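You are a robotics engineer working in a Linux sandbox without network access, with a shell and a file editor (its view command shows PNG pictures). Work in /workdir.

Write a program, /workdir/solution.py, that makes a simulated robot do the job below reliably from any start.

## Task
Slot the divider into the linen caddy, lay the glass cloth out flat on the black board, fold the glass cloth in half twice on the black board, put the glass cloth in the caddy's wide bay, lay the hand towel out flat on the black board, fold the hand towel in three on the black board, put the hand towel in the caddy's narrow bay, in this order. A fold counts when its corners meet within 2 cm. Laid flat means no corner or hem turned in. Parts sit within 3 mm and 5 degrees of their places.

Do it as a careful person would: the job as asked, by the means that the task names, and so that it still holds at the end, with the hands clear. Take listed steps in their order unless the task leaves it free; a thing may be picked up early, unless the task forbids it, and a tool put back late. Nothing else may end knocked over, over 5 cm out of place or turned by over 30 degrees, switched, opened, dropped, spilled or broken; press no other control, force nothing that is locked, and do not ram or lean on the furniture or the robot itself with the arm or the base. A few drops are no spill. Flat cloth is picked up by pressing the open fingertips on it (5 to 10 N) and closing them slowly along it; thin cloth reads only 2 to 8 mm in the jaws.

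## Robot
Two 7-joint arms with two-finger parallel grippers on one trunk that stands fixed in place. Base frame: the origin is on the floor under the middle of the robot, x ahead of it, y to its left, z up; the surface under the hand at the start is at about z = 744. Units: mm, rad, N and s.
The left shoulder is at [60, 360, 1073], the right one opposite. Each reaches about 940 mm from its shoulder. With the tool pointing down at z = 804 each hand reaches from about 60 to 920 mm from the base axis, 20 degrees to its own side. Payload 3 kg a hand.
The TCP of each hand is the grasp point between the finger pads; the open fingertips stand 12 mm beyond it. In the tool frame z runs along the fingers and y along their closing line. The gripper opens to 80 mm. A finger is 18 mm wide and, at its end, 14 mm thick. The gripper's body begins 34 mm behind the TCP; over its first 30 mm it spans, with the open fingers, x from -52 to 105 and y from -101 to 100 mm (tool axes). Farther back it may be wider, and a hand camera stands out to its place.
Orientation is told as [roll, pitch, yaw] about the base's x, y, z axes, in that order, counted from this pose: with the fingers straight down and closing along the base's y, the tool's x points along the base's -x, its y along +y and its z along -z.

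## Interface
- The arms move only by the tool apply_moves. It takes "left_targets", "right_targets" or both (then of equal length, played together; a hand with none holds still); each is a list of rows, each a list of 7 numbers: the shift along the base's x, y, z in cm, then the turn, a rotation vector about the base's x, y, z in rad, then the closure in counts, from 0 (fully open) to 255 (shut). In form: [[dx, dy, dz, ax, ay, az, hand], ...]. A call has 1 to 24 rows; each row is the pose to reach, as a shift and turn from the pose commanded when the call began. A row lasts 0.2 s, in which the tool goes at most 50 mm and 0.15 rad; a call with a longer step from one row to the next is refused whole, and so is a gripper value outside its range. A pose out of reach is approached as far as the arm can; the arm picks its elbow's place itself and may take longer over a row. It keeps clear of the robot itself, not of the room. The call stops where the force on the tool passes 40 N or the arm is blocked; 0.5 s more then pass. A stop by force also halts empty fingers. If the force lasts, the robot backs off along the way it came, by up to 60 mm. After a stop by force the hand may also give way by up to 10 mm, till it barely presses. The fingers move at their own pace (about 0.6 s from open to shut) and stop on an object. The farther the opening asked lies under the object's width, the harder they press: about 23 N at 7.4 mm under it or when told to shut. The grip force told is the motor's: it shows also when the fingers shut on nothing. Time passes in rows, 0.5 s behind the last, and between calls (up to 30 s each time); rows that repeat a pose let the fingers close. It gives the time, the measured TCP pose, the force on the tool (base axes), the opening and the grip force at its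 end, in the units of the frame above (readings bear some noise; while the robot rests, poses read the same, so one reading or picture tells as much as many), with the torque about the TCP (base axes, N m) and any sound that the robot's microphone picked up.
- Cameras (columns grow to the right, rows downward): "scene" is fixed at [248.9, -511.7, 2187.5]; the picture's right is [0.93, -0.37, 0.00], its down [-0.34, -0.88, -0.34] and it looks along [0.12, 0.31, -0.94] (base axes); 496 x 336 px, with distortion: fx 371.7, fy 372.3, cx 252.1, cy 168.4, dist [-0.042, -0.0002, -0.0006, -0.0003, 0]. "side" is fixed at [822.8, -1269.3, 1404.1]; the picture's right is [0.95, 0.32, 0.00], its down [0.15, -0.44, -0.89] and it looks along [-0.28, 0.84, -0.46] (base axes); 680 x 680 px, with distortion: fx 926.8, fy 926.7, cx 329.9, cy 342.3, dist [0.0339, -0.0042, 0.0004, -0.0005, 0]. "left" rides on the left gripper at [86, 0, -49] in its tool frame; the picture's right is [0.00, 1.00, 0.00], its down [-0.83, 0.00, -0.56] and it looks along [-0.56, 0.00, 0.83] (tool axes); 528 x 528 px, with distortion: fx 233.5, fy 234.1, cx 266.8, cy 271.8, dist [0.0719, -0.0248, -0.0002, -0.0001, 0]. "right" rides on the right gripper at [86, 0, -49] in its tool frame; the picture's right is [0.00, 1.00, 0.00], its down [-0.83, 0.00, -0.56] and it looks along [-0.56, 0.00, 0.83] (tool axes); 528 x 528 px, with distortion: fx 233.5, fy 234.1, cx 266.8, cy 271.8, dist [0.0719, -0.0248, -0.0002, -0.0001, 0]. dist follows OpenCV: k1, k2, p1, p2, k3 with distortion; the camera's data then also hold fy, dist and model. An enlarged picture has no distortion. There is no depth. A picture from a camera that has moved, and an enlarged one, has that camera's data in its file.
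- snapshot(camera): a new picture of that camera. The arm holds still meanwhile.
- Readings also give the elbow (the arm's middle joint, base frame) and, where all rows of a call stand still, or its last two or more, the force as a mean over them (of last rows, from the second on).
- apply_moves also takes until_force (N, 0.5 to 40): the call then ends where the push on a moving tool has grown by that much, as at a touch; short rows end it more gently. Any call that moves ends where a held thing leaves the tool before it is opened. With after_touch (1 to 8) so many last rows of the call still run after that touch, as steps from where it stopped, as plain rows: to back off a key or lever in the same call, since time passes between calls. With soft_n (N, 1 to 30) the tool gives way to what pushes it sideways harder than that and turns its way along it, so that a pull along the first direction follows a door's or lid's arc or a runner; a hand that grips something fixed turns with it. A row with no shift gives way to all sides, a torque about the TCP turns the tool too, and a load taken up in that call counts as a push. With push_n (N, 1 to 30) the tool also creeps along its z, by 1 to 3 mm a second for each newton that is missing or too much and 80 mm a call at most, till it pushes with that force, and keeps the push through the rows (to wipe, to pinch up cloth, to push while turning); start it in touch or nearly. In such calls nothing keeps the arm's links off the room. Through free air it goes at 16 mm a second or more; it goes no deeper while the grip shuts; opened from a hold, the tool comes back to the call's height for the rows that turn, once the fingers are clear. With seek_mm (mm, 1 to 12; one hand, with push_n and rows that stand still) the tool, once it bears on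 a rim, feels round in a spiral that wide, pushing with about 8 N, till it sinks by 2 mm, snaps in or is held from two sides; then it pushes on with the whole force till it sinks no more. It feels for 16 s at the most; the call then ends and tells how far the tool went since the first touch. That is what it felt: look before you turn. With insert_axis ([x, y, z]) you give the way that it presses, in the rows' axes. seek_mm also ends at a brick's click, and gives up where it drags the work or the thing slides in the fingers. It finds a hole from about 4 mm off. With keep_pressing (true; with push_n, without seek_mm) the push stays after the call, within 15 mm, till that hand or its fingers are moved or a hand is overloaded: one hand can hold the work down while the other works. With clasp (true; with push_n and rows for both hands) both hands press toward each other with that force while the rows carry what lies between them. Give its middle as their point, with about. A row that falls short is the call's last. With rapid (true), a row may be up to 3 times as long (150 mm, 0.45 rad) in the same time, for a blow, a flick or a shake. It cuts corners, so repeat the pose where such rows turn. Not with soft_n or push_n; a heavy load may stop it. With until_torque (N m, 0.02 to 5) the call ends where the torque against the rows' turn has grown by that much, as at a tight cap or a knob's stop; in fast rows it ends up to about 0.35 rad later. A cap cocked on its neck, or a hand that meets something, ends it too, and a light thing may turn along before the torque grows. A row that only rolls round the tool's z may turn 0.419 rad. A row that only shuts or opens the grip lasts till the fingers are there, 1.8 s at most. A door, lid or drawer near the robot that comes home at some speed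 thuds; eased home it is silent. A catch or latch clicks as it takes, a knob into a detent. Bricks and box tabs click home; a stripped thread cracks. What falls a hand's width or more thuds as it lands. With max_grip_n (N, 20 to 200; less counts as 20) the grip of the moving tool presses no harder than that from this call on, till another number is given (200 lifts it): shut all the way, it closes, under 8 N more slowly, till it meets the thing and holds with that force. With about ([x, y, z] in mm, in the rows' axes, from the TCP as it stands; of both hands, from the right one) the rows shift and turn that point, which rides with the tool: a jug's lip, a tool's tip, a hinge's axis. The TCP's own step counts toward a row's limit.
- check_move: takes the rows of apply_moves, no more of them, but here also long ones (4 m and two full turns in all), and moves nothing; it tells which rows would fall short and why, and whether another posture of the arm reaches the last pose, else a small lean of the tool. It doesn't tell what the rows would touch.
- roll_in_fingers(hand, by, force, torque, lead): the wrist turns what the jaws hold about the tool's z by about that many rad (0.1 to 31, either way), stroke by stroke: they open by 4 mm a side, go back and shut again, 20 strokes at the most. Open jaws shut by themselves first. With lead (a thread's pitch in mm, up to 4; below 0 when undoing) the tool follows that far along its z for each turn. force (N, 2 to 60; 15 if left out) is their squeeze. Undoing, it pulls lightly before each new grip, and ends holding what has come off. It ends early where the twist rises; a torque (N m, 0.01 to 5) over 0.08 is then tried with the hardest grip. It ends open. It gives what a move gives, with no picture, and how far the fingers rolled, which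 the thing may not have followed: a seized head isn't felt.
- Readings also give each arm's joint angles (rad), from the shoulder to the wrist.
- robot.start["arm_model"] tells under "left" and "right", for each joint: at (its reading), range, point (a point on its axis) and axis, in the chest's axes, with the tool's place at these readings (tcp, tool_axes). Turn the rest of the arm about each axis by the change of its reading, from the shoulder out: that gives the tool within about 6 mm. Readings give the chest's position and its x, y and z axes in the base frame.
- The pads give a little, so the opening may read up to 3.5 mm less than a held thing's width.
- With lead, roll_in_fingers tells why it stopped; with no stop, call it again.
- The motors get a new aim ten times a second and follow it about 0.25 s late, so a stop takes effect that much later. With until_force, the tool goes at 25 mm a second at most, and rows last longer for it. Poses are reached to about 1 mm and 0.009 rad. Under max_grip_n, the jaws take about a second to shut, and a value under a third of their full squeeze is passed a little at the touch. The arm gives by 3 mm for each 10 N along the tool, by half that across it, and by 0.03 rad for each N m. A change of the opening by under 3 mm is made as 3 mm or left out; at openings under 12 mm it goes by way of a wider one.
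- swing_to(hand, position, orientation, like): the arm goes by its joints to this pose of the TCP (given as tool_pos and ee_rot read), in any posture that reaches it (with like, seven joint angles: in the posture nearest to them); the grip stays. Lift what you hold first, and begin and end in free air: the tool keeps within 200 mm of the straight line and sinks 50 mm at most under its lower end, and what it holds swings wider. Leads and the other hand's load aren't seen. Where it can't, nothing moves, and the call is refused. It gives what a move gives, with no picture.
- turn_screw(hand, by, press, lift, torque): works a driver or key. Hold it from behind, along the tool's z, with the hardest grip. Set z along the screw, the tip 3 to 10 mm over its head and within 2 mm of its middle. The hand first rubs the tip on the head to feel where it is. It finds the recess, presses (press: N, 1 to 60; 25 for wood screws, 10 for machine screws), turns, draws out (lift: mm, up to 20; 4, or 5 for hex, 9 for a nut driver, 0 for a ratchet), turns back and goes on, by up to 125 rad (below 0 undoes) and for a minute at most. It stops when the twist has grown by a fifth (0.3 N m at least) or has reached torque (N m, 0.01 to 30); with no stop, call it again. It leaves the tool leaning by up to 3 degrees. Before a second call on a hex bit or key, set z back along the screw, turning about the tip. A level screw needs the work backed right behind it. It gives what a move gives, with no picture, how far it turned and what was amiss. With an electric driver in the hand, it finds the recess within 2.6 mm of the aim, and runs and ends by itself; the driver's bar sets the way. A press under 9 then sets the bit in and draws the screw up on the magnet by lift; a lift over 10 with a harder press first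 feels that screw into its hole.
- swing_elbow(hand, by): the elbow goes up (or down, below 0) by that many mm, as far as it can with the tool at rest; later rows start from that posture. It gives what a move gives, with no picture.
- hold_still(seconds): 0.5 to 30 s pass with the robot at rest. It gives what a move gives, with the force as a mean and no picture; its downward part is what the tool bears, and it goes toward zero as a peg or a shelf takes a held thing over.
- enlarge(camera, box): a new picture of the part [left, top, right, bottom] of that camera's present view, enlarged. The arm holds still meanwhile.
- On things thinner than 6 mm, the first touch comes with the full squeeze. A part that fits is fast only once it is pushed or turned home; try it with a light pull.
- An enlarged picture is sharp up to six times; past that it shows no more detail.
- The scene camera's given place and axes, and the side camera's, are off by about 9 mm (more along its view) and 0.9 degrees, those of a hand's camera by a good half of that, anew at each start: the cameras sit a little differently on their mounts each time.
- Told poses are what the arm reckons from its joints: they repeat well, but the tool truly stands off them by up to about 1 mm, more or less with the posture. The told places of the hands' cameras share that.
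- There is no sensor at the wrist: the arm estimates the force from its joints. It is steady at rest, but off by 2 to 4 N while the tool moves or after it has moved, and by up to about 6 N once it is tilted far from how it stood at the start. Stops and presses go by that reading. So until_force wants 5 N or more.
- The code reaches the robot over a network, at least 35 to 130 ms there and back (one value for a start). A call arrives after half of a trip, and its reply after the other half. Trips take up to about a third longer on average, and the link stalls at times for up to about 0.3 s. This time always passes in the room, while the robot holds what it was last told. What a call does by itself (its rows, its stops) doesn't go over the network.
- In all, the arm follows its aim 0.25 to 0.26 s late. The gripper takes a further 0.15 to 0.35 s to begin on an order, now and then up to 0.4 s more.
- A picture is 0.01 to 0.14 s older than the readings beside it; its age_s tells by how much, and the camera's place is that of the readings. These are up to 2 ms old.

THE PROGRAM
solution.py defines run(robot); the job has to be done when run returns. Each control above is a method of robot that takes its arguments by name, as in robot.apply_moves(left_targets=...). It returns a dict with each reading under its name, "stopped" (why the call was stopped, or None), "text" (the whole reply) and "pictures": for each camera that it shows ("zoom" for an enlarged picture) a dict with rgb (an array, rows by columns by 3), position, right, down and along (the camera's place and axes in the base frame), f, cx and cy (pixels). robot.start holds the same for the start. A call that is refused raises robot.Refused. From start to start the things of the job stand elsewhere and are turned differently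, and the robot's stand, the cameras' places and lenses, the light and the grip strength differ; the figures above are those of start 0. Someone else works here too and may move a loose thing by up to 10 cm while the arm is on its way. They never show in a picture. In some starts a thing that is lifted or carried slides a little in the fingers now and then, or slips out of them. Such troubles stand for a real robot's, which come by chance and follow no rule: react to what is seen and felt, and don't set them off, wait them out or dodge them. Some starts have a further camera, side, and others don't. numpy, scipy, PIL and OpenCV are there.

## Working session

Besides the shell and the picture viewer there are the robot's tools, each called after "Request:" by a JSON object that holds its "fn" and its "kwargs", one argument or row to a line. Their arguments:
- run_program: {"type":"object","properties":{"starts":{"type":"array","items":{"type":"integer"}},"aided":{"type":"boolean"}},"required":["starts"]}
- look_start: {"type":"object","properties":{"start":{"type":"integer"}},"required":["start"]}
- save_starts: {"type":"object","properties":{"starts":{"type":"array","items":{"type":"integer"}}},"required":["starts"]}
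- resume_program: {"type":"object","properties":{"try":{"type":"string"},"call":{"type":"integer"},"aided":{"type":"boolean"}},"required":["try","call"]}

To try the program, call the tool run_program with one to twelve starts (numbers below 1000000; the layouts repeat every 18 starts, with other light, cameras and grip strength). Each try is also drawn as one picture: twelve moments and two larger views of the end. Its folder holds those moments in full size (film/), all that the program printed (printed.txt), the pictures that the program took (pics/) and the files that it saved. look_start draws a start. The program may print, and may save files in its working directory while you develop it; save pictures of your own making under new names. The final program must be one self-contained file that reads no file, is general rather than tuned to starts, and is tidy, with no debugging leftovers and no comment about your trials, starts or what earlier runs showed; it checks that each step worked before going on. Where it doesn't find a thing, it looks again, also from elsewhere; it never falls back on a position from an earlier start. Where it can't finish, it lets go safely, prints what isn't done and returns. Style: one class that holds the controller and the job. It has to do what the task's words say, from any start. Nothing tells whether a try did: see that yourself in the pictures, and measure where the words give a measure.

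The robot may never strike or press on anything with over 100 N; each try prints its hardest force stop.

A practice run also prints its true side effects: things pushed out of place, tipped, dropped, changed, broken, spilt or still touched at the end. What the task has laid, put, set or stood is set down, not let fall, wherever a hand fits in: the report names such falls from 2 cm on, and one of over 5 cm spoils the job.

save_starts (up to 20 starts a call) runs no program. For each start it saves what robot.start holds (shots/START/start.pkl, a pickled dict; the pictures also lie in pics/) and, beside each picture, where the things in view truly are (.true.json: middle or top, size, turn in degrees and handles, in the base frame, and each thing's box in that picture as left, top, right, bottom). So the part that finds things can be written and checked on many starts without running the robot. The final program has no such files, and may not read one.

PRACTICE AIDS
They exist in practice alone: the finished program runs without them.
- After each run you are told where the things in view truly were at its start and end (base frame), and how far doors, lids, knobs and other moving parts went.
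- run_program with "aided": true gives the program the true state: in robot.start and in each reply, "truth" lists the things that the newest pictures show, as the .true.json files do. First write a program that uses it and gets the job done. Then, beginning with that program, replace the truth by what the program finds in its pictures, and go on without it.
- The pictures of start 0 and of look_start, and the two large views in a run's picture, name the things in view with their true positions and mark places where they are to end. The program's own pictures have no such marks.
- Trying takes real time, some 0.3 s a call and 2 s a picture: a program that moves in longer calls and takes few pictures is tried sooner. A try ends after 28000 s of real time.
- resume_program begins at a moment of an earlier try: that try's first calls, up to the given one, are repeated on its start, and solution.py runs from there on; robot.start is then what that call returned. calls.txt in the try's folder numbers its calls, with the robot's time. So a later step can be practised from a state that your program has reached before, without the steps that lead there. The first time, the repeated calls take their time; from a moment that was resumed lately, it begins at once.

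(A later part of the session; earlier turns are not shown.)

```bash
cd /workdir && cat src/a_head.py src/g_fold.py
```

```text
"""Fit a linen caddy's divider, then spread, fold and stow a glass cloth and a hand towel.

Lengths are in mm, angles in rad, places in the robot's base frame.
"""
from collections import namedtuple
from contextlib import suppress
from itertools import combinations, product, takewhile

import cv2
import numpy as np
from scipy import ndimage
from scipy.optimize import least_squares
from scipy.spatial.transform import Rotation

STEPS = ("slot the divider into the caddy", "lay the glass cloth out flat", "fold the glass cloth in half twice",
         "put the glass cloth in the wide bay", "lay the hand towel out flat", "fold the hand towel in three",
         "put the hand towel in the narrow bay")

HANDS = ("left", "right")
SIDE = {"left": 1.0, "right": -1.0}
OTHER = {"left": "right", "right": "left"}
TOOL_DOWN = np.diag([-1.0, 1.0, -1.0])
UP = np.array([0.0, 0.0, 1.0])
ROUND = np.array([[np.cos(k * np.pi / 8), np.sin(k * np.pi / 8)] for k in range(16)])

# The arm.
UPPER_ARM, FOREARM, WRIST_OFFSET, HAND_LENGTH = 326.6, 392.8, 88.0, 207.0
WRIST_FAR, WRIST_NEAR, WRIST_OUT = 709.0, 205.0, 145.0
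YAW_RANGE = (-3.45, 1.9)                # of the left tool against its arm; mirrored on the right
FINGERTIP = 12.0                        # beyond the TCP
FINGER = 14.0                           # thick
GIVE = 0.3                              # mm for each N along the tool
CAMERA_MOUNT = np.array([86.0, 0.0, -48.0])
FINGER_ROW, PALM_ROW = 0.22, 0.68       # a hand's own parts show below these slopes in its picture
HAND_SPHERES = np.array([[0, 0, -250, 50], [0, 0, -200, 50], [0, 0, -150, 48], [0, 0, -110, 50], [0, 0, -65, 36],
                         [42, -42, -130, 32], [-38, 0, -95, 24], [0, 40, -65, 36], [0, -40, -65, 36],
                         [0, 76, -65, 34], [0, -76, -65, 34], [88, 0, -55, 28], [0, 18, -5, 18], [0, -18, -5, 18]], float)
UNDERSIDE = np.array([[x, y, -34.0] for x in (-52, -10, 34) for y in np.linspace(-101, 101, 15)]
                     + [[x, y, -34.0] for x in (66, 86, 105) for y in (-22, 0, 22)])    # of gripper and camera

# The workplace.
BOARD_Z, TABLE_Z = 744.0, 740.0
RIM_Z, CADDY_FLOOR_Z, CADDY_WALL = 795.0, 746.0, 8.0
CADDY_SIZE = np.array([306.0, 374.0])
SLOT_OFFSET = 23.0                      # from the caddy's middle
DIVIDER_SIZE, DIVIDER_HEIGHT = np.array([288.0, 12.0]), 52.0

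# Handling.
TRAVEL_Z = 890.0
BETWEEN_HANDS = np.array([520.0, 0.0])   # where both hands work best together
ARM_GAP = 22.0                          # kept between the arms
HEM_INSET = 12.0                        # a corner is pinched so far along its hem
DOUBLE_INSETS = (31.0, 28.0)            # and so far on a doubled cloth, from its crease and from its loose side
HEM_SLACK = 1.5                         # each hand gives so much, as a taut hem snaps aside when let go
HEM_LIP = 29.0                          # the strip along a pinched hem that stands upright in the fingers
HEM_FOOT = 15.0                         # how far that strip stands out under the fingertips
FOLD_PULL = {2: 12.0, 3: 8.0, 4: 3.0}   # how far ahead of an evenly falling way a fold needs the hands, by its layers
RUN_UP = 100.0                          # a hanging cloth starts so far behind the place of its free end
NEAREST_X = 215.0                       # and no nearer to the trunk than this
DOUBLE_BITE = 38.0                      # so much is taken of two hems at once
HEM_TILT, HEM_DROP = 0.54, 22.0         # a turned hem is let go by hands that lean so far, from so high
WAD = 9.0                               # a hem that holds the fingers farther apart is crumpled
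SKIM = (0.45, 0.25)                     # the finger beside one hem, or several, aims so high over the board
RIDGE = 60.0                            # so much of a folded cloth's end is pinched up to carry it
HEM_FLAP = {2: 5.0, 3: 0.0, 4: 26.0}    # so much of a fold's hem is doubled over in the fingers, by its layers
INNER_LEAD = 6.0                        # so much the inner layer of a double fold gains on the outer
CURLED = 4.8                            # a corner of which more is missing is stroked out
STROKE = 68.0                           # so far one finger strokes away from the other
PINCH_PUSH = 7.5                        # N
HANDS_APART = 135.0                     # along a divider that one hand passes to the other
DIVIDER_BITE = 13.0                     # the TCP under the divider's top
PATIENCE = 900.0                        # s; so long a cloth is folded anew unless its corners surely meet
LEEWAY = 2.1                            # after that, its shape may be off so many times as far
TIME_LIMIT = 2200.0                     # s; no cloth is shaken out after this

# A cloth: its sides, how thick one layer is, how much of a hem the fingers take, and its layers once folded.
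Cloth = namedtuple("Cloth", "name long short layer bite layers")
GLASS_CLOTH = Cloth("glass cloth", 427.0, 309.0, 2.0, 26.0, 4)
HAND_TOWEL = Cloth("hand towel", 354.0, 244.0, 3.7, 27.0, 3)

# A tool pose: TCP, turn about the vertical, opening, and lean (a rotation vector; None: as reach needs).
Pose = namedtuple("Pose", "at yaw opening lean", defaults=(None, None, None))

# A tip of a cloth's outline: its place, the ways along its two edges, the angle between these, how much
# it looks like a corner that lies open, how much is missing of such a corner, and how often it has been tried.
Tip = namedtuple("Tip", "at edges angle square blunt misses", defaults=(0.0, 0.0))

# A planned hang: how awkward it is, the tips, their nips and poses, the stages up and down, the place with its
# first side toward the held hem, and whether the cloth is turned over.
Hang = namedtuple("Hang", "cost tips nips poses up down place flips")

# A planned fold: how awkward it is, the corners that move, their nips and poses, the stages that lift them,
# the arch that follows, the corners that stay, the footprint and the layers that result, and the hands
# that have to take two loose corners at once.
Fold = namedtuple("Fold", "cost near nips poses up arch far after layers loose")

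# A planned carry of a folded cloth: how awkward it is, the packet with its first side toward the end that is
# held, the nip and its pose, the stages that lift it, and the direction and yaw with which it is laid down.
Carry = namedtuple("Carry", "cost packet nips poses up way yaw")


class Trouble(Exception):
    """A step did not work."""


def unit(v):
    v = np.asarray(v, float)
    return v / max(np.linalg.norm(v), 1e-9)


def heading(angle):
    return np.array([np.cos(angle), np.sin(angle)])


def angle_of(v):
    return float(np.arctan2(v[1], v[0]))


def normal_of(v):
    return np.array([-v[1], v[0]])


def wrap(angle, period=2 * np.pi):
    return (angle + period / 2) % period - period / 2


def count_near(places, xy):
    return sum(np.linalg.norm(place - xy) < 60 for place in places)


def loft(cloth, layers):
    """How high so many layers of a cloth lie when nothing presses them."""
    return (1.8 * layers - 0.6) * cloth.layer


def folded_size(cloth, layers):
    """The sides of a folded cloth, across its last crease and along it."""
    if cloth is HAND_TOWEL:
        return np.array([cloth.long * (4 - layers) / 3, cloth.short])
    return np.array([cloth.long / 2, cloth.short] if layers == 2 else [cloth.short / 2, cloth.long / 2])


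def at_height(xy, z):
    return np.array([xy[0], xy[1], z], float)


def turn(vector):
    return cv2.Rodrigues(np.asarray(vector, float))[0]


def turn_between(first, second):
    return Rotation.from_matrix(second @ first.T).as_rotvec()


def tool_axes(yaw, lean):
    return turn(lean) @ turn(yaw * UP) @ TOOL_DOWN


def lean_toward(way):
    """The lean that points the fingers toward a level direction, by as many rad as that is long."""
    return at_height(-normal_of(way), 0.0)


def fingertips(pose):
    return pose.at + FINGERTIP * tool_axes(pose.yaw, pose.lean)[:, 2]


class Nip(namedtuple("Nip", "at closing opening dip cost astride stacked", defaults=(0.0, 0.0, False, False))):
    """A way to pinch cloth: where, along what line and from what opening the fingers close, by what angle the
    finger behind dips under the one ahead, how much less it is liked than the best way, whether both
    fingers stand beside the cloth, and whether they have to take several hems at once."""

    @staticmethod
    def at_edge(at, inward, bite, thickness, gap=9.0, stacked=False):
        """One finger on the cloth and one beside it, which turns the edge up between them."""
        return Nip(at + (bite - gap) / 2 * inward, inward, bite + gap, (thickness + 1) / (bite + gap + FINGER), stacked=stacked)

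    def fingers(self):
        return self.at + np.outer((1, -1), self.closing) * (self.opening + FINGER) / 2


class Arch(namedtuple("Arch", "goals way rise pull yaws peek")):
    """The way of two hands over a fold: where the fingertips end, the direction, the height, the yaws, and by
    how much the hands lean on the way so as to see ahead."""

    def moved(self, shifts):
        """The arch with its two goals shifted, but as far apart as before."""
        left, right = (self.goals[hand] + at_height(shift, 0.0) for hand, shift in zip(HANDS, shifts))
        half = unit(left - right) * np.linalg.norm(self.goals["left"] - self.goals["right"]) / 2
        return self._replace(goals={hand: (left + right) / 2 + SIDE[hand] * half for hand in HANDS})


    # ------------------------------------------------------------------ folding

    def measure(self, cloth, frame, layers, strict):
        """The outline and the corners of a folded cloth that lies about a footprint, its first side across the crease.

        Corners that miss each other make it too long or skew; unless strict, only a sure miss counts.
        """
        outline = self.find_cloth(cloth, frame.middle, 380.0, layers)
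        corners, size, leeway = outline.corners(frame.yaw)[0], folded_size(cloth, layers), 1 if strict else LEEWAY
        errors = (side_lengths(corners).reshape(2, 2) - size) / leeway
        least, most = (-20, 12) if layers == 2 else (-6, 8)
        self.dbg("measured", outline=outline.points, layers=layers, strict=strict, errors=errors.ravel() * leeway, skew=skew_of(corners), blunt=outline.corners(frame.yaw)[1], strays=outline.strays(corners), corners=corners.round().tolist())
        if (np.any(errors < (least, -11)) or np.any(errors > (most, 0.065 * size[1]))
                or max(skew_of(corners), outline.strays(corners)) > 12 * leeway):
            raise Trouble("the %s isn't folded true" % cloth.name)
        return outline, corners

    def approach(self, cloth, outline, plan, wary):
        """Take the hands over their nips; if wary, False where the cloth no longer lies within its outline."""
        poses = self.over(plan.nips, plan.poses, 135)
        if self.travel(poses) and self.distance_from(poses) > 30:
            return False
        shown = np.concatenate([outline.edges_shown(self.picture(hand), cloth) for hand in plan.nips])
        self.dbg("pair", shown=np.mean(shown), count=len(shown), nips={h: tuple(n) for h, n in plan.nips.items()})
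        return not wary or np.sum(~shown) <= 0.2 * len(shown)

    def shove(self, cloth, frame, layers, toward, plan_next, bar=np.inf):
        """Slide a folded cloth toward a place, as far as the board goes and turned as best suits the next step.

        Returns its new footprint; None, with nothing moved, if the next step wouldn't cost less than a bar there.
        """
        best = bar, None
        for swing in sorted(np.arange(13, -14, -1) * 0.145, key=abs):
            goal = Frame(self.board.middle, frame.yaw + swing, frame.size)
            room = self.board.size / 2 - 32 - np.abs(self.board.local(goal.corners())).max(axis=0)
            if 0.2 * abs(swing) < best[0] and room.min() >= 0:
                goal = goal._replace(middle=self.board.world(np.clip(self.board.local(toward), -room, room)))
                plans = [plan_next(goal._replace(yaw=goal.yaw + play)) for play in (-0.12, 0.12)]
                cost = 0.2 * abs(swing) + max(plan.cost if plan else np.inf for plan in plans)
                best = (cost, goal) if cost < best[0] - 0.05 else best
        if best[1]:
            self.slide(*(f._replace(middle=f.world((-25, 0))) for f in (frame, best[1])), layers * cloth.layer / 2)
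        elif bar == np.inf:
            raise Trouble("the %s can't be brought within reach" % cloth.name)
        return best[1]

    def arch_stages(self, arch):
        """The stages from over the fold down to where the hem is let go, and on; None for one out of reach.

        The third rolls the fold to its place, as lower down a pull only drags the whole cloth. The hands lean
        ahead and keep the cloth taut, so that the hem falls forward.
        """
        rise, pull = arch.rise, arch.pull
        path = ((rise - 10, rise - 30), (rise - 20, rise - 34), (0.6 * rise - pull, 0.6 * rise),
                (0.36 * rise - pull, 0.36 * rise), (HEM_DROP - 4 - 0.3 * pull, HEM_DROP), (-20.0, HEM_DROP + 8))
        for (back, up), tilt in zip(path, [arch.peek] + [-HEM_TILT] * 5):
            points = {h: goal + at_height(-back * arch.way, up) for h, goal in arch.goals.items()}
            yield self.stance(points, arch.yaws, lean=lean_toward(tilt * arch.way))

    def fold_options(self, cloth, near, far, insets, layers, shift):
        """The ways to bring two corners, one for each hand, toward two others so that so many layers result.

        For a first fold the cloth is lifted whole and its free end laid down where the held one lay, or by a shift
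        further in; the hands lay the lower part and come back with the upper. A second fold is turned over.
        """
        held, short_of = layers // 2, (cloth.long / 3 + 17) * (cloth.layers - layers == 1)
        span, across = np.mean([far[h] - near[h] for h in HANDS], axis=0), unit(near["left"] - near["right"])
        length, bite = np.linalg.norm(span), (cloth.bite, DOUBLE_BITE)[held - 1]
        rise, flap = (length - short_of) / 2, HEM_FLAP[layers]
        if layers > 2:
            inward = way = unit(span)
            far, lifts = {h: far[h] - bite / 2 * way for h in HANDS}, [(0.65 * rise, 0.8 * rise)]
        else:
            inward = unit(span - (span @ across) * across)
            way, far = -inward, {h: near[h] + shift * inward for h in HANDS}
            lifts = [(0.24 * length, 0.56 * length), (0.24 * length, length + 5), (shift - RUN_UP, length + 14),
                     (shift - RUN_UP + 20, length - 3), (shift + 93, length - 64), (shift + length - rise + 12, rise - 18)]
        after = Frame.around([at - back * way for at in far.values() for back in (0, length - rise)], angle_of(way))
        nips = {h: Nip.at_edge(near[h] - SIDE[h] * insets[h] * across, inward, bite, held * cloth.layer, 7.0, held > 1)
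                for h in HANDS}
        runs = {h: (far[h] - nips[h].at) @ way - short_of - flap for h in HANDS}
        goals = {h: at_height(nips[h].at + runs[h] * way - SIDE[h] * HEM_SLACK * across, BOARD_Z + 0.6 * loft(cloth, layers))
                 for h in HANDS}
        climb = [{h: at_height(nips[h].at + ahead * inward, BOARD_Z + height) for h in HANDS}
                 for ahead, height in [(34.0, 48.0)] + lifts]
        for cost, poses in self.pinch_stances(nips, held * cloth.layer):
            arch = Arch(goals, way, rise - flap, FOLD_PULL[layers], {h: poses[h].yaw for h in HANDS}, 0.3 * (short_of > 0))
            stages = list(takewhile(bool, self.arch_stages(arch)))
            up = len(stages) == 6 and [self.stance(points, arch.yaws) for points in climb]
            if up and all(up) and min(pose.at[0] for stage in up for pose in stage.values()) > NEAREST_X:
                upright = sum(np.linalg.norm(pose.lean + lean_toward(HEM_TILT * way)) for pose in stages[4].values())
                cost += sum(0.2 * SIDE[h] * heading(arch.yaws[h]) @ across + 0.2 for h in HANDS) + 3 * upright
                cost += max(60 - min(self.arm_gap(poses), self.arm_gap(stages[4])), 0) / 40
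                cost += max(self.board.outside(after.corners()).max() + 45, 0) / 100 + 3 * count_near(self.missed, near["left"])
                yield Fold(cost, near, nips, poses, up, arch, far, after, layers, [min(HANDS, key=insets.get)] * (held - 1))

    def plan_fold(self, cloth, corners, layers):
        """The best fold into so many layers across the side between the first two corners; None if there is none.

        Before a fold into four layers that side is the crease. A first fold may go either way; any other carries
        the second corner toward the first.
        """
        insets = np.repeat(DOUBLE_INSETS if layers == 4 else (HEM_INSET, HEM_INSET), 2)
        ends, options = [[1, 2], [2, 1]] + [[0, 3], [3, 0]] * (layers == 2), []
        for end, shift in product(np.array(ends), (0.0,) if layers > 2 else (20.0, 60.0, 100.0, 140.0)):
            if abs(wrap(angle_of(corners[end[0]] - corners[end[1]]) - 1.25)) < 1.7:
                near, far, inset = (dict(zip(HANDS, pair)) for pair in (corners[end], corners[end ^ 1], insets[end]))
                options += self.fold_options(cloth, near, far, inset, layers, shift)
        return min(options, key=lambda plan: plan.cost, default=None)

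    def stays_behind(self, hand, cloth, plan):
        """Whether a hand that has lifted a corner still sees a hem behind the place of its pinch."""
        nip, inward = plan.nips[hand], unit(plan.near[OTHER[hand]] - plan.near[hand])
        lines = np.outer(np.arange(14.0, 44.0), inward)
        hem = hem_seen(self.picture(hand), cloth, self.board, at_height(nip.at, BOARD_Z), -nip.closing, lines, 50.0)
        self.dbg("behind", hand=hand, count=int(np.sum(np.array(hem) > 0)), w=[self.width(h) for h in HANDS])
        return np.sum(np.array(hem) > 0) > 15

    def take_corners(self, cloth, plan):
        """Pinch two corners with all their layers and lift them a little; False if they lie on the board again."""
        if not self.pinch(plan.nips, plan.poses, 4.0, at_height(8 * plan.nips["left"].closing, 25)):
            return False
        self.move(plan.up[:1], 24.0)
        if (all(map(self.holds, HANDS)) and max(map(self.width, HANDS)) < WAD
                and not any(self.stays_behind(h, cloth, plan) for h in plan.loose)):
            return True
        self.put_back(plan.nips, plan.poses)
        return False

    def corner_shift(self, hand, cloth, expected, way, across):
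        """How far from where it is expected a hand's camera sees a corner, ahead and to the left; nan if unseen."""
        view = self.picture(hand)
        view.last_row = 0.3
        return corner_seen(view, cloth, self.board, expected, np.array([way, SIDE[hand] * across])) * (1, SIDE[hand])

    def fold(self, cloth, outline, plan, wary):
        """Carry two corners over, steering by the two that stay; False if it hasn't taken them up.

        A lower part that has been laid with a corner turned in is lifted and laid again.
        """
        def go(stages, pace):
            if self.move(stages, pace) or not all(map(self.holds, HANDS)):
                raise Trouble("the %s has slipped or caught" % cloth.name)

        def look():
            return np.array([self.corner_shift(h, cloth, arch.goals[h] + offsets[h], way, across) for h in HANDS])

        if not (self.approach(cloth, outline, plan, wary) and self.take_corners(cloth, plan)):
            return False
        arch, way = plan.arch, plan.arch.way
        across = normal_of(way) * np.sign(normal_of(way) @ (plan.far["left"] - plan.far["right"]))
        offsets = {h: at_height(plan.far[h], outline.z) - arch.goals[h] for h in HANDS}
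        stages = list(self.arch_stages(arch))
        for attempt in range(3 if plan.layers == 2 else 1):
            go(plan.up[1 + (attempt > 0):], 38.0)
            go(stages[:1], 24.0)
            seen = look()
            self.dbg("fold up", seen=seen.tolist())
            if not (np.isnan(seen[:, 0]).any() or seen[0, 1] - seen[1, 1] < -12):
                break
        ahead, aside = np.nan_to_num(np.where(np.isnan(seen), seen[::-1], seen)).T
        aside = aside.mean()
        if plan.layers == 2 and cloth is HAND_TOWEL:    # its lower part has slewed about the crease
            slew = aside / plan.after.size[0]
            ahead, aside = ahead.mean() + slew * cloth.short * np.array([-0.5, 0.5]), slew * arch.rise
        elif plan.layers == 2:
            aside += INNER_LEAD * normal_of(way) @ across
        arch = arch.moved(np.outer(ahead, way) + aside * across)
        stages = [new or old for new, old in zip(self.arch_stages(arch), stages)]
        go(stages[1:5], 24.0)
        self.dbg("fold down", way=way, w=[self.width(h) for h in HANDS], lean=[self.pose(h).lean for h in HANDS], goals=arch.goals)
        self.grip(HANDS, [20.0])
        self.dbg("opened")
        self.move(stages[5:], 12.0)
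        self.dbg("stroked")
        self.move([self.shifted(HANDS, 100 * UP)])
        self.dbg("landed")
        hem = sum(arch.goals.values())[:2] / 2 + 6 * way
        self.smooth(Frame(hem - plan.after.size[0] / 2 * way, angle_of(way), plan.after.size), plan.layers * cloth.layer)
        self.dbg("smoothed")
        self.held = list(plan.after.corners()[::3]) * 3
        return True

    def fold_again(self, cloth, sheet, strict):
        """Make the second fold of a cloth that lies about a footprint, its hems ahead.

        Returns the packet's footprint, with its first side leading to an end that has only hems.
        """
        for attempt in range(8):
            outline, corners = self.measure(cloth, sheet, 2, strict and not attempt)
            sheet = Frame.through(corners)
            corners = np.roll(corners, int(cloth is GLASS_CLOTH), axis=0)
            plan = self.plan_fold(cloth, corners, cloth.layers) if self.board.outside(corners).max() < -10 else None
            self.log("second fold", plan and plan.cost)
            lying, gain = Frame.through(corners), 2.0 if attempt or cloth is HAND_TOWEL else 0.1
            goal = self.shove(cloth, lying, 2, BETWEEN_HANDS, lambda frame: self.plan_fold(cloth, frame.corners(), cloth.layers),
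                              plan.cost - gain if plan else np.inf)
            if goal:
                sheet = Frame(goal.middle, sheet.yaw + goal.yaw - lying.yaw, sheet.size)
            elif self.fold(cloth, outline, plan, attempt % 3 < 2):
                return plan.after.facing(sheet.yaw + np.pi / 2 * (cloth is HAND_TOWEL))
        raise Trouble("the %s can't be taken up for its second fold" % cloth.name)
```

```bash
cd /workdir && cat src/h_stow.py src/i_job.py src/z_run.py; cat t26.py
```

```text
    # ------------------------------------------------------------------ stowing

    def bay(self, cloth):
        """The floor of the wide bay for the glass cloth, of the narrow one for the towel."""
        side = np.sign(self.slot) * (-1 if cloth is GLASS_CLOTH else 1)
        inner = CADDY_SIZE / 2 - CADDY_WALL
        near, far = self.slot + side * DIVIDER_SIZE[1] / 2, side * inner[1]
        return Frame(self.caddy.world((0, (near + far) / 2)), self.caddy.yaw, np.array([2 * inner[0], abs(far - near)]))

    def laying_stages(self, hand, cloth, length, way, yaw):
        """The stages that trail a hanging packet along its bay, in about a direction; None if they are out of reach.

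        The last leads backward, so that no drooping corner is drawn under the held end.
        """
        bay = self.bay(cloth).facing(angle_of(way))
        yaw, drop = yaw + wrap(bay.yaw - angle_of(way)), length - RIDGE + 10
        foot, end, low = 25 - bay.size[0] / 2, bay.size[0] / 2 - 58, cloth.layers * cloth.layer
        path = ((foot, drop + 90), (foot, drop + 12), (foot + 55, drop - 22),
                (end - 20, low + 50), (end, low + 30), (end - 14, low))
        stages = [self.stance({hand: at_height(bay.world((x, 0)), CADDY_FLOOR_Z + z)}, {hand: yaw}) for x, z in path]
        return stages if all(stages) else None

    def plan_carry(self, cloth, packet, bite=RIDGE):
        """How to take a folded cloth by an end that has only hems and lay it in its bay; None if it can't be done."""
        hand, length, options = self.hand_for(self.caddy.middle), packet.size[0], []
        thickness = 0.7 * cloth.layers * cloth.layer
        climb = (length / 2 - 17, BOARD_Z + 10), (length / 2 - 87, BOARD_Z + 110), (-0.25 * length, RIM_Z + length - 20)
        for held in [packet] + [packet.facing(packet.yaw + np.pi)] * (cloth is HAND_TOWEL):
            nips = {hand: Nip.at_edge(held.world((length / 2, 0)), -held.axes[0], bite, thickness + 1, 6.0, stacked=True)}
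            for cost, poses in self.pinch_stances(nips, thickness):
                yaw = poses[hand].yaw
                up = [self.stance({hand: at_height(held.world((x, 0)), z)}, {hand: yaw}) for x, z in climb]
                for way, laps in product(np.outer((1, -1), self.caddy.axes[0]), (-1, 0, 1)):
                    swing = wrap(angle_of(way) - held.yaw) + 2 * np.pi * laps
                    down = abs(swing) < 4 and all(up) and self.laying_stages(hand, cloth, length, way, yaw + swing)
                    if down:
                        leans = sum(np.linalg.norm(stage[hand].lean) for stage in up + down + down[-1:] * 3)
                        options.append(Carry(cost + 0.15 * abs(swing) + leans / 2, held, nips, poses, up, way, yaw + swing))
        return min(options, key=lambda plan: plan.cost, default=None)

    def take_packet(self, cloth, plan):
        """Pinch up a packet's end and lift it; False, with the packet lying as before, if too little is held."""
        (hand,), out = plan.nips, plan.packet.axes[0]
        if not self.pinch(plan.nips, plan.poses, 7.0, at_height(-16 * out, 50)):
            return False
        self.dbg("peeled", w=self.width(hand))
        if self.width(hand) > 0.6 * cloth.layers * cloth.layer:
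            return True
        self.move(plan.up[:1], 20.0)
        self.open_ridge(hand)
        return False

    def open_ridge(self, hand):
        """Let go of a ridge at a packet's end; the fingers bear on the cloth as they part, which draws it flat."""
        self.grip([hand], [0.0] * 4, push_n=4.0)
        pose, width = self.pose(hand), self.width(hand)
        self.dbg("carry", z=fingertips(pose)[2], f=self.force(hand))
        stages = [{hand: pose._replace(at=pose.at - 0.5 * UP, opening=min(width + gap, 80.0))}
                  for gap in np.linspace(10, RIDGE, 7)]
        self.move(stages[:1] * 2)
        self.move(stages[1:])
        self.dbg("carry", z=fingertips(pose)[2], f=self.force(hand))
        self.move([self.shifted([hand], 100 * UP)])

    def lay_packet(self, cloth, plan):
        """Carry the packet over its bay, follow the caddy if that has been moved, and lay the packet down."""
        (hand,), length = plan.nips, plan.packet.size[0]
        stages = self.laying_stages(hand, cloth, length, plan.way, plan.yaw)
        self.move(plan.up[1:], 30.0)
        for _ in range(3):
            self.move(stages[:1], 30.0)
            if not self.holds(hand):
                raise Trouble("the %s has slipped" % cloth.name)
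            view = self.picture(hand)
            caddy, support = fit_box(view, self.caddy, (110.0, 40.0, 10.0, 4.0), CADDY_LOOKS)
            self.dbg("carry", w=self.width(hand), shift=caddy.middle - self.caddy.middle, support=support.tolist())
            if support.max(axis=1).min() < 8 or np.abs(caddy.corners() - self.caddy.corners()).max() < 9:
                break
            self.caddy = caddy
            stages = self.laying_stages(hand, cloth, length, plan.way, plan.yaw) or stages
        if self.move(stages[1:], 20.0) and self.tcp(hand)[2] > RIM_Z:
            raise Trouble("the %s has slipped or caught" % cloth.name)
        self.open_ridge(hand)

    def check_stowed(self, cloth, strict):
        """Make sure that the packet lies within its bay and has kept its shape."""
        self.find_caddy()
        bay, size = self.bay(cloth), folded_size(cloth, cloth.layers)
        outline = Outline.find(self.look_along(self.hand_for(bay.middle), bay), cloth, self.table, self.caddy, cloth.layers)
        if outline is None or bay.outside(outline.points).max() > 16:
            raise Trouble("the %s doesn't lie in its bay" % cloth.name)
        area, length = outline.area / size.prod(), side_lengths(outline.corners(bay.yaw)[0]).max() / size[1]
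        self.dbg("stowed", over=bay.outside(outline.points).max(), wrinkled=outline.wrinkled(), area=area, length=length)
        if max(abs(area - 1) / 0.055, (length - 1) / 0.075) > (1 if strict else LEEWAY) or outline.wrinkled() > 2300:
            raise Trouble("the %s hasn't stayed folded" % cloth.name)

    def stow(self, cloth, packet, strict):
        """Put a folded cloth into its bay; how much of its end is taken changes from one try to the next."""
        for attempt, more in enumerate((2, 10, 6) * 3):
            self.find_caddy()
            outline, corners = self.measure(cloth, packet.facing(packet.yaw + np.pi / 2), cloth.layers, strict and not attempt)
            packet = Frame.through(corners).facing(packet.yaw)
            plan = self.plan_carry(cloth, packet, RIDGE + more)
            if plan is None or self.board.outside(corners).max() > -5:
                toward = self.board.world(np.clip(self.board.local(self.caddy.middle), (0, -60), 60))
                packet = self.shove(cloth, packet, cloth.layers, toward, lambda goal: self.plan_carry(cloth, goal))
            elif self.approach(cloth, outline, plan, attempt % 3 < 2) and self.take_packet(cloth, plan):
                self.lay_packet(cloth, plan)
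                return self.check_stowed(cloth, strict)
        raise Trouble("the folded %s can't be taken up whole" % cloth.name)

    # ------------------------------------------------------------------ the job

    def release(self):
        """Park the empty hands, and set down whatever the others still hold."""
        holding = list(filter(self.holds, HANDS))
        for hand in set(HANDS).difference(holding):
            if self.tcp(hand)[2] < TRAVEL_Z:
                self.let_go([hand])
            if holding:
                self.move([{hand: self.rest_pose(hand)}])
        if holding:
            self.set_down(holding)

    def put_away(self, cloth):
        """Spread, fold and stow a cloth, beginning anew if a step has gone wrong."""
        near, began = None, self.state["time_s"]
        for attempt in takewhile(lambda _: self.state["time_s"] < TIME_LIMIT, range(10)):
            self.arm_room = ARM_GAP
            try:
                outline, first = self.spread(cloth, near)
                near, strict = outline.middle, self.state["time_s"] - began < PATIENCE
                if self.fold(cloth, outline, first, attempt % 3 < 2):
                    self.missed = []
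                    return self.stow(cloth, self.fold_again(cloth, first.after, strict), strict)
                self.missed += first.near.values()
            except (Trouble, self.robot.Refused) as trouble:
                self.log("TROUBLE", trouble)
                near = None
                self.release()
        raise Trouble("the %s could not be folded and stowed" % cloth.name)

    def work(self):
        left = STEPS
        try:
            self.find_workplace()
            self.fit_divider()
            for cloth, left in ((GLASS_CLOTH, STEPS[1:]), (HAND_TOWEL, STEPS[4:])):
                self.heap, self.held = None, []
                self.put_away(cloth)
        except (Trouble, self.robot.Refused) as trouble:
            print("Stopped because %s. Not done: %s." % (trouble, "; ".join(left)))
        with suppress(Trouble, self.robot.Refused):
            self.release()
            self.travel({})


def run(robot):
    LinenJob(robot).work()
from pc import *
import ua
STRIPE=11.5
def hem_depth(o,corner,along,inward,thr,r0,r1,to):
    runs,depths,slants=np.arange(r0,r1),np.arange(-6.,44.,.5),np.linspace(-.35,.35,15)
    grid=corner+runs[:,None,None]*along+(depths+slants[:,None,None]*(runs[:,None]-runs.mean()))[...,None]*inward
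    c=np.array([o.view.colours(g,o.z) for g in grid])
    E=np.abs(np.median(ndimage.gaussian_filter1d(np.log(c[...,2]+8),1.5,order=2),axis=1));e=E.max(axis=0)
    pk=np.flatnonzero((e>thr)&(e==ndimage.maximum_filter1d(e,13)))
    if not len(pk): return 0,0
    i=pk[-1];k=E[:,i].argmax();isred=np.median(redness(c[k,:,max(i-14,0):max(i-4,1)]),axis=0).max()>.3
    return max(depths[i]-slants[k]*(runs.mean()-to)-STRIPE*isred,0),round(e[i]*1e3)
R=[r for r in packets() if not r['rej']]
for s,n,C in((144,775,None),(145,512,None),(146,399,None),(146,584,None),(148,309,None),(149,292,None),(150,404,None),(151,252,None),(152,271,None),(152,1291,None),(154,223,None),(155,536,None),(147,292,None),(155,232,None)):
    j=ua.ujob('runs/105_start%d'%s);o=Outline.find(j.view(n),GLASS_CLOTH,j.table,j.caddy,4);fr=Frame.around(o.points);fr=fr.facing(fr.yaw+np.pi/2*np.argmin(fr.size))
    R.append(dict(err=-1,name='%d:%d'%(s,n),o=o,K=o.corners(fr.yaw)[0],k=None))

KK={'144:775':3,'145:512':1,'146:399':1,'152:271':1,'152:1291':1,'154:223':3,'147:292':2,'155:232':1}
for r in R:
    K,o=r['K'],r['o'];out=[];k=KK.get(r['name'],0) if r['k'] is None else r['k']
    a,b=unit(K[k^1]-K[k]),unit(K[3-k]-K[k])
    for thr,r0,r1,to in((.007,20,44,16),(.007,24,48,12),(.007,24,48,20),(.009,18,36,14)):
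        L,S=hem_depth(o,K[k],b,a,thr,r0,r1,to),hem_depth(o,K[k],a,b,thr,r0,r1,to)
        out.append('| %3.0f (%2.0f %2.0f; %3d %3d)'%(np.hypot(L[0],S[0]),L[0],S[0],L[1],S[1]))
    print('%-12s'%r['name'],'e%2.0f'%r['err'],*out)
```

```bash
cd /workdir && cat src/b2_cloth.py src/dev.py
```

```text
def prism_mask(view, frame, low, high):
    """The pixels that a box with this footprint covers."""
    rim = np.vstack([points for _, _, points, _ in frame_sides(frame, 15.0, 0.0)])
    pixels = np.vstack([view.pixels(rim, z) for z in (low, high)])
    hull = cv2.convexHull(np.clip(pixels, -20000, 20000).round().astype(np.int32))
    return cv2.fillConvexPoly(np.zeros(view.size[::-1], np.uint8), hull, 1) > 0


def cloth_likeness(rgb, cloth):
    """For each pixel, above 0 where it has the cloth's colours; the table's green is taken to read 100."""
    red, green, blue = np.moveaxis(rgb, -1, 0)
    if cloth is HAND_TOWEL:
        return (blue - np.maximum(red, green)) / (blue + 12) - 0.2
    scarlet = (red - green - 2 * np.abs(green - blue)) / (red + 12)
    pale = np.minimum((red + green) / 200 - 0.92, 3 * (0.24 - np.ptp(rgb, axis=-1) / (rgb.max(axis=-1) + 1)))
    pale = np.minimum(pale, 3 * (0.12 - greenness(rgb)))
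    return np.maximum(np.maximum(scarlet - 0.25, pale), np.minimum(red / 100 - 0.9, scarlet))


def cloth_shade(rgb, cloth):
    """A shade that drops sharply from the cloth to the board, in light and in shadow."""
    if cloth is HAND_TOWEL:
        return 2 * cloth_likeness(rgb, cloth) + 0.2
    return np.log(rgb[..., 0] + 8) + 0.6 * np.maximum(redness(rgb) - 0.1, 0)


def hem_seen(view, cloth, board, expected, outward, lines, reach=90.0):
    """How far beyond a point the cloth's outermost edge lies, on those of some lines beside it that show one."""
    ticks = np.arange(-reach, reach + 1)
    grid = expected[:2] + ticks[:, None, None] * outward + lines
    colours = cv2.blur(view.colours(grid, expected[2]), (3, 2))
    seen = view.shows(grid, expected[2]) & (board.outside(grid) < 18)
    shade = cloth_shade(colours, cloth)
    inner, outer = np.minimum(shade[2:-6], shade[:-8]), np.maximum(shade[6:-2], shade[8:])
    edges = (inner > np.maximum(outer + 0.17, 0)) & seen[:-8] & seen[8:] & seen[len(seen) // 2] & ~is_green(colours[:-8])
    return [ticks[np.flatnonzero(line)[-1] + 2] for line in edges.T if line.any()]


def corner_seen(view, cloth, board, expected, ways):
    """How far a corner of the cloth lies from a point, in the two directions that lead out of the cloth; nan if unseen."""
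    def edge(outward, along, lines):
        found = hem_seen(view, cloth, board, expected, outward, np.outer(lines, along))
        return np.median(found) if len(found) > 5 else np.nan

    ahead = edge(*ways, np.arange(-50.0, 0.0))
    return np.array([ahead, np.nan if np.isnan(ahead) else edge(*ways[::-1], ahead + np.arange(-20.0, -4.0))])


def trace_edge(view, start, end, z, slack):
    """Follow the plainest edge that leads from within slack of one place to within slack of another.

    Returns its points, 3 mm apart, and for each whether an edge shows there.
    """
    along = unit(end - start)
    runs, offsets = np.arange(0, np.linalg.norm(end - start)), np.arange(-45.0, 46.0)
    grid = start + runs[:, None, None] * along + offsets[:, None] * normal_of(along)
    slope = np.abs(ndimage.gaussian_filter(np.log(view.colours(grid, z)[..., 2] + 8), (2.0, 1.0), order=(0, 1)))[::3]
    cost = -np.minimum(slope / 0.03, 1) - 0.3 * np.minimum(slope / 0.2, 1)
    cost[[0, -1]] += 1000 * (np.abs(offsets) > slack)
    total, steps = cost[0], []
    for row in cost[1:]:
        options = np.stack([np.r_[np.inf, total[:-1]] + 0.12, total, np.r_[total[1:], np.inf] + 0.12])
        steps.append(options.argmin(axis=0) - 1)
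        total = options.min(axis=0) + row
    path = [int(np.argmin(total))]
    for step in steps[::-1]:
        path.append(path[-1] + step[path[-1]])
    cells = np.arange(len(path)), path[::-1]
    return grid[::3][cells], slope[cells] > 0.018


class Outline:
    """The outline of a lying cloth, anticlockwise in steps of 1 mm."""

    def __init__(self, view, pixels, z, whole):
        points = view.on_level(pixels, z)
        area = cv2.contourArea(points.astype(np.float32), oriented=True)
        loop = np.vstack([points, points[:1]])[::1 if area > 0 else -1]
        run = np.concatenate([[0], np.cumsum(np.linalg.norm(np.diff(loop, axis=0), axis=1))])
        self.points = np.stack([np.interp(np.arange(0, run[-1]), run, loop[:, k]) for k in (0, 1)], -1)
        self.view, self.z, self.area, self.whole = view, z, abs(area), whole
        moments = cv2.moments(self.points.astype(np.float32))
        self.middle = np.array([moments["m10"], moments["m01"]]) / moments["m00"]

    @staticmethod
    def find(view, cloth, table, caddy, layers=1):
        """The cloth's outline on the table or in the caddy; None if the view doesn't show it."""
        rgb = cv2.GaussianBlur(view.rgb, (0, 0), 0.7)
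        likeness = cloth_likeness(rgb, cloth)
        if cloth is GLASS_CLOTH:
            shaded = np.minimum(rgb[..., 1] / 100 - 0.5, 3 * (0.18 - np.ptp(rgb, axis=-1) / (rgb.max(axis=-1) + 1)))
            likeness = np.where(prism_mask(view, caddy.grown(-24), RIM_Z, RIM_Z), np.maximum(likeness, shaded),
                                likeness - 0.18 * prism_mask(view, caddy.grown(10), TABLE_Z, RIM_Z))
        allowed = prism_mask(view, table.grown(-10), TABLE_Z, TABLE_Z)
        height, width = allowed.shape
        last_row = min(view.centre[1] + view.last_row * view.focal[1], height)
        allowed[int(last_row):] = False
        likeness = cv2.resize(np.where(allowed, likeness, -0.3).astype(np.float32), None, fx=2, fy=2)
        mask = largest(opened(ndimage.binary_fill_holes(closed(opened(likeness > 0, 1), 3)), 2))
        if mask.sum() < 300:
            return None
        contour = max(cv2.findContours(mask.astype(np.uint8), cv2.RETR_EXTERNAL, cv2.CHAIN_APPROX_NONE)[0], key=len)
        pixels = ndimage.gaussian_filter1d(contour[:, 0] / 2 - 0.25, 1.5, axis=0, mode="wrap")
        whole = bool(np.all((pixels > 2) & (pixels < (width - 3, last_row - 3))))
        outline = Outline(view, pixels, BOARD_Z + 0.85 * loft(cloth, layers), whole)
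        return outline if outline.area > 5000 else None

    def is_oblong(self, cloth):
        return self.area > 0.74 * cloth.long * cloth.short

    def is_doubled(self, cloth):
        return 0.87 * Frame.around(self.points).size.prod() < self.area < 0.58 * cloth.long * cloth.short

    def wrinkled(self):
        """How much of the cloth's area, away from its edges and stripes, is shaded by wrinkles."""
        plan = Plan(self.view, self.middle, 170, self.z, 1.0)
        inside = cv2.fillPoly(np.zeros(plan.seen.shape, np.uint8), [(self.points - plan.origin)[:, ::-1].astype(np.int32)], 1)
        plain = (redness(cv2.GaussianBlur(plan.rgb, (0, 0), 1.0)) < 0.1).astype(np.uint8)
        slope = ndimage.gaussian_gradient_magnitude(np.log(plan.rgb[..., 2] + 8), 1.5)
        return int(np.sum(cv2.erode(inside, disc(20)) & cv2.erode(plain, disc(5)) & (slope > 0.012)))

    def edges_shown(self, view, cloth):
        """For each point of the outline that is in another view, whether the cloth ends near it there too."""
        along = np.roll(self.points, -8, axis=0) - np.roll(self.points, 8, axis=0)
        grid = self.points[:, None] + np.array([[0.7], [-0.7]]) * normal_of(along.T).T[:, None]
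        colours = cv2.blur(view.colours(grid, self.z), (1, 9))
        inner, outer = cloth_shade(colours, cloth).T
        return ((inner > outer + 0.17) & ~is_green(colours[:, 0]))[view.shows(grid, self.z).all(axis=1)]

    def edge(self, index, way, length):
        """The line that fits the outline on one side of a point: a point, its direction, the worst misfit."""
        part = self.points[(index + way * np.arange(length // 5, length)) % len(self.points)]
        middle = part.mean(axis=0)
        along = np.linalg.svd(part - middle, full_matrices=False)[2][0]
        along = along * np.sign(along @ (part[-1] - part[0]))
        return middle, along, float(np.abs((part - middle) @ normal_of(along)).max())

    def wedge(self, index, length):
        """The wedge of two lines at a point: its apex, directions, angle and how far the outline falls short of it."""
        (first, one, rough_one), (second, two, rough_two) = self.edge(index, -1, length), self.edge(index, 1, length)
        angle = float(np.arccos(np.clip(one @ two, -1, 1)))
        if not 0.7 < angle < 2.3:
            return self.points[index], (one, two), angle, np.inf
        apex = first + one * np.linalg.solve(np.array([one, -two]).T, second - first)[0]
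        return apex, (one, two), angle, max(np.linalg.norm(self.points - apex, axis=1).min(), 1.5 * rough_one, 1.5 * rough_two)

    def tips(self, oblong):
        """The outline's points; an open corner is square, between straight hems, and but in an oblong outline sharp."""
        def bend(span):
            back, ahead = self.points - np.roll(self.points, span, 0), np.roll(self.points, -span, 0) - self.points
            return wrap(np.arctan2(*ahead.T[::-1]) - np.arctan2(*back.T[::-1]))

        sharp = bend(6) + bend(14) + bend(30)
        tips = []
        for index in np.flatnonzero((sharp == ndimage.maximum_filter1d(sharp, 51, mode="wrap")) & (sharp > 1.8)):
            apex, edges, angle, blunt = self.wedge(index, 28)
            wide = [unit(self.points[(index + way * 50) % len(self.points)] - self.points[index]) for way in (-1, 1)]
            spread = float(np.arccos(np.clip(wide[0] @ wide[1], -1, 1)))
            square = float(np.exp(-((angle - np.pi / 2) / 0.3) ** 2 - ((spread - np.pi / 2) / 0.3) ** 2
                                  - (max(blunt - 1.8, 0) / 1.5) ** 2))
            tips.append(Tip(apex, edges, spread, square) if square > 0.4 else Tip(self.points[index], wide, spread, square))
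            apex, edges, angle, blunt = self.wedge(index, 90)
            if oblong and square <= 0.4 and blunt < 18 and abs(angle - np.pi / 2) < 0.4:
                missing = np.linalg.norm(self.points - apex, axis=1).min()
                tips[-1] = Tip(apex, edges, angle, 0.8 - blunt / 50, max(missing - 3, 0))
        return tips

    def span(self, xy, way, reach=60):
        """From where to where the cloth extends along a line through a point in it, over a finger's width."""
        offsets = self.points - xy
        along = (offsets @ way)[(np.abs(offsets @ normal_of(way)) < 10) & (np.abs(offsets @ way) < reach)]
        if (along < 0).sum() < 16 or (along > 0).sum() < 16:
            return -reach, reach
        return along.min(), along.max()

    def corners(self, yaw, reach=55):
        """The four corners of a roughly oblong cloth, in the order of a Frame's, and how much is missing of each."""
        frame = Frame.around(self.points, yaw)
        corners, blunt = [], []
        for way in Frame(np.zeros(2), frame.yaw, np.ones(2)).corners():
            index = int(np.argmax(self.points @ way))
            apex = self.wedge(index, reach)[0]
            blunt.append(np.linalg.norm(self.points - apex, axis=1).min())
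            corners.append(apex if blunt[-1] < 25 else self.points[index])
        return np.array(corners), np.array(blunt)

    def strays(self, corners):
        """How far the outline strays from the straight lines between corners."""
        ring = corners.astype(np.float32)
        return max(abs(cv2.pointPolygonTest(ring, (float(x), float(y)), True)) for x, y in self.points[::4])


def side_lengths(corners):
    return np.linalg.norm(np.roll(corners, -1, axis=0) - corners, axis=1)


def skew_of(corners):
    """By how much the two diagonals differ."""
    return float(np.ptp(np.linalg.norm(corners[:2] - corners[2:], axis=1)))

import time, pickle, traceback, json
SX=[565.0,598.6,427.3,406.1,672.8,473.4,507.5,462.2,483.9,519.6,600.4,652.7,624.2,567.9,403.9,617.8,408.6,547.0]
np.set_printoptions(precision=1,suppress=True,linewidth=200)
CAP=[1e9]
class Spy:
    def __init__(s,robot):
        s.r=robot;s.start=robot.start;s.Refused=robot.Refused;s.truth={};s.n=0;s.t0=time.time();s.t=robot.start.get('time_s',0);s.f=open('log.txt','w');s.g=open('texts.txt','w');s.last=robot.start;s.note(robot.start)
    def note(s,o):
        for x in o.get('truth') or []: s.truth[x['name']]=x
        if 'time_s' in o: s.t=o['time_s'];s.last=o
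    def log(s,*a): print('[%d %.0f|%.0f]'%(s.n,s.t,time.time()-s.t0),*a,file=s.f,flush=True)
    def __getattr__(s,name):
        def call(**kw):
            if time.time()-s.t0>CAP[0]: raise TimeoutError
            o=getattr(s.r,name)(**kw);s.n+=1;s.note(o)
            print('#',s.n,name,{k:(v if 'targets' not in k else (len(v),np.round(v[-1],2).tolist())) for k,v in kw.items()},'\n',o['text'],file=s.g,flush=True)
            for n in('glass cloth','hand towel'):
                if n in s.truth: print('T',n,s.truth[n]['own_corners'],file=s.g,flush=True)
            if o.get('stopped'): s.log('STOPPED',o['stopped'])
            for c,p in (o.get('pictures') or {}).items():
                q=dict(p);q['rgb']=cv2.imencode('.png',p['rgb'][:,:,::-1])[1]
                pickle.dump(dict(pic=q,cam=kw.get('camera'),truth=s.truth,state={k:v for k,v in s.last.items() if k not in('pictures','truth','text','arm_model')},extra=s.extra()),open('p%04d.pkl'%s.n,'wb'))
            return o
        return call
class Dev(LinenJob):
    def __init__(s,robot):
        spy=Spy(robot);spy.extra=lambda:{k:(tuple(v) if isinstance(v,tuple) else v) for k,v in vars(s).items() if k in('mount','board','caddy','table','slot','tint','heap')}
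        if 'arm_model' not in robot.start:
            spy.start=dict(robot.hold_still(seconds=.5));spy.note(spy.start);spy.start['arm_model']={h:{'point':[[60,360*SIDE[h],0]]} for h in HANDS}
        super().__init__(spy);s.log=spy.log;s.T=spy.truth
        s.k=int(np.argmin(np.abs(np.array(SX)-spy.start['left_tool_pos'][0])))
    fine=False;pulls=(6.,6.);flipcost=.8;more=1.;tries=7;rounds=3;leeway=40;cur='glass cloth';sidepics=()
    def dbg(s,tag,**kw):
        if tag in('tilted','opened','stroked'):
            if not s.fine:return
            s.robot.enlarge(camera='right',box=[264-130,375-130,264+130,375+130])
        t=s.T.get(s.cur)
        s.log('DBG',tag,{k:(round(v,2) if isinstance(v,float) else v) for k,v in kw.items() if k not in('outline','tips','nips','cloth','corners')},*( (np.array(t['own_corners']).astype(int).tolist(),t['lies_open']) if t else ()))
        pickle.dump(dict(tag=tag,n=s.robot.n,truth=t,**kw),open('d%04d_%s.pkl'%(s.robot.n,tag.replace(' ','_')),'wb'))
        if tag in s.sidepics:
            hs=[h for h in HANDS if s.opening[h]==0] or HANDS;c=np.mean([s.tcp(h) for h in hs],0)
            s.zoom(c-[0,0,(c[2]-BOARD_Z)/4],max(130,.6*(c[2]-BOARD_Z),np.linalg.norm(s.tcp(hs[0])-c)+50))
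    def put_away(s,c): s.cur=c.name;return super().put_away(c)
    def restore(s):
        s.robot.snapshot(camera='scene');b=[v for k,v in s.T.items() if 'board' in k][0];b=np.array((b.get('top') or b.get('middle') or b.get('centre'))[:2])
        for k,v in min(CTXS,key=lambda c:np.linalg.norm(b-c['board'][0])).items():
            if isinstance(v,tuple): v=Frame(np.array(v[0]),v[1],np.array(v[2]))
            elif isinstance(v,dict): v={a:np.array(b) for a,b in v.items()}
            setattr(s,k,v)
        s.tint=s.tint or {c:np.ones(3) for c in('left','right','scene')};s.slot=s.slot or 23.
        for h in HANDS:
            s.opening[h]=0. if s.width(h)<16 else s.width(h)
    def zoom(s,at,r=110,cam='side'):
        try:
            if not hasattr(s,'sv'): s.sv=View(s.robot.snapshot(camera=cam)['pictures'][cam])
            s.enlarged(cam,s.sv,np.array([at[:2],at[:2]]),np.array([at[2]-r*.6,at[2]+r*.3]),r)
        except Exception: pass
    def jaws(s,hs=HANDS,r=95):
        for h in hs: s.robot.enlarge(camera=h,box=[264-r,375-r,264+r,375+r])
    def own(s,n): return np.array(s.T[n]['own_corners'])
def run(robot):
    j=Exp(robot)
    try: j.main()
    except Exception: j.log('EXC',traceback.format_exc())
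    j.log('END')
def _see(s,tag,pic=True):
    if not pic: s.robot.snapshot(camera='scene')
    else:
        hs=s.watch;c=np.mean([s.tcp(h) for h in hs],0);s.zoom(at_height(c,min(c[2],790)),70 if len(hs)==1 else np.linalg.norm(s.tcp(hs[0])-c)+30)
    s.dbg('see',what=tag,at=[fingertips(s.pose(h)).round() for h in HANDS])
Dev.see=_see;Dev.watch=HANDS
```

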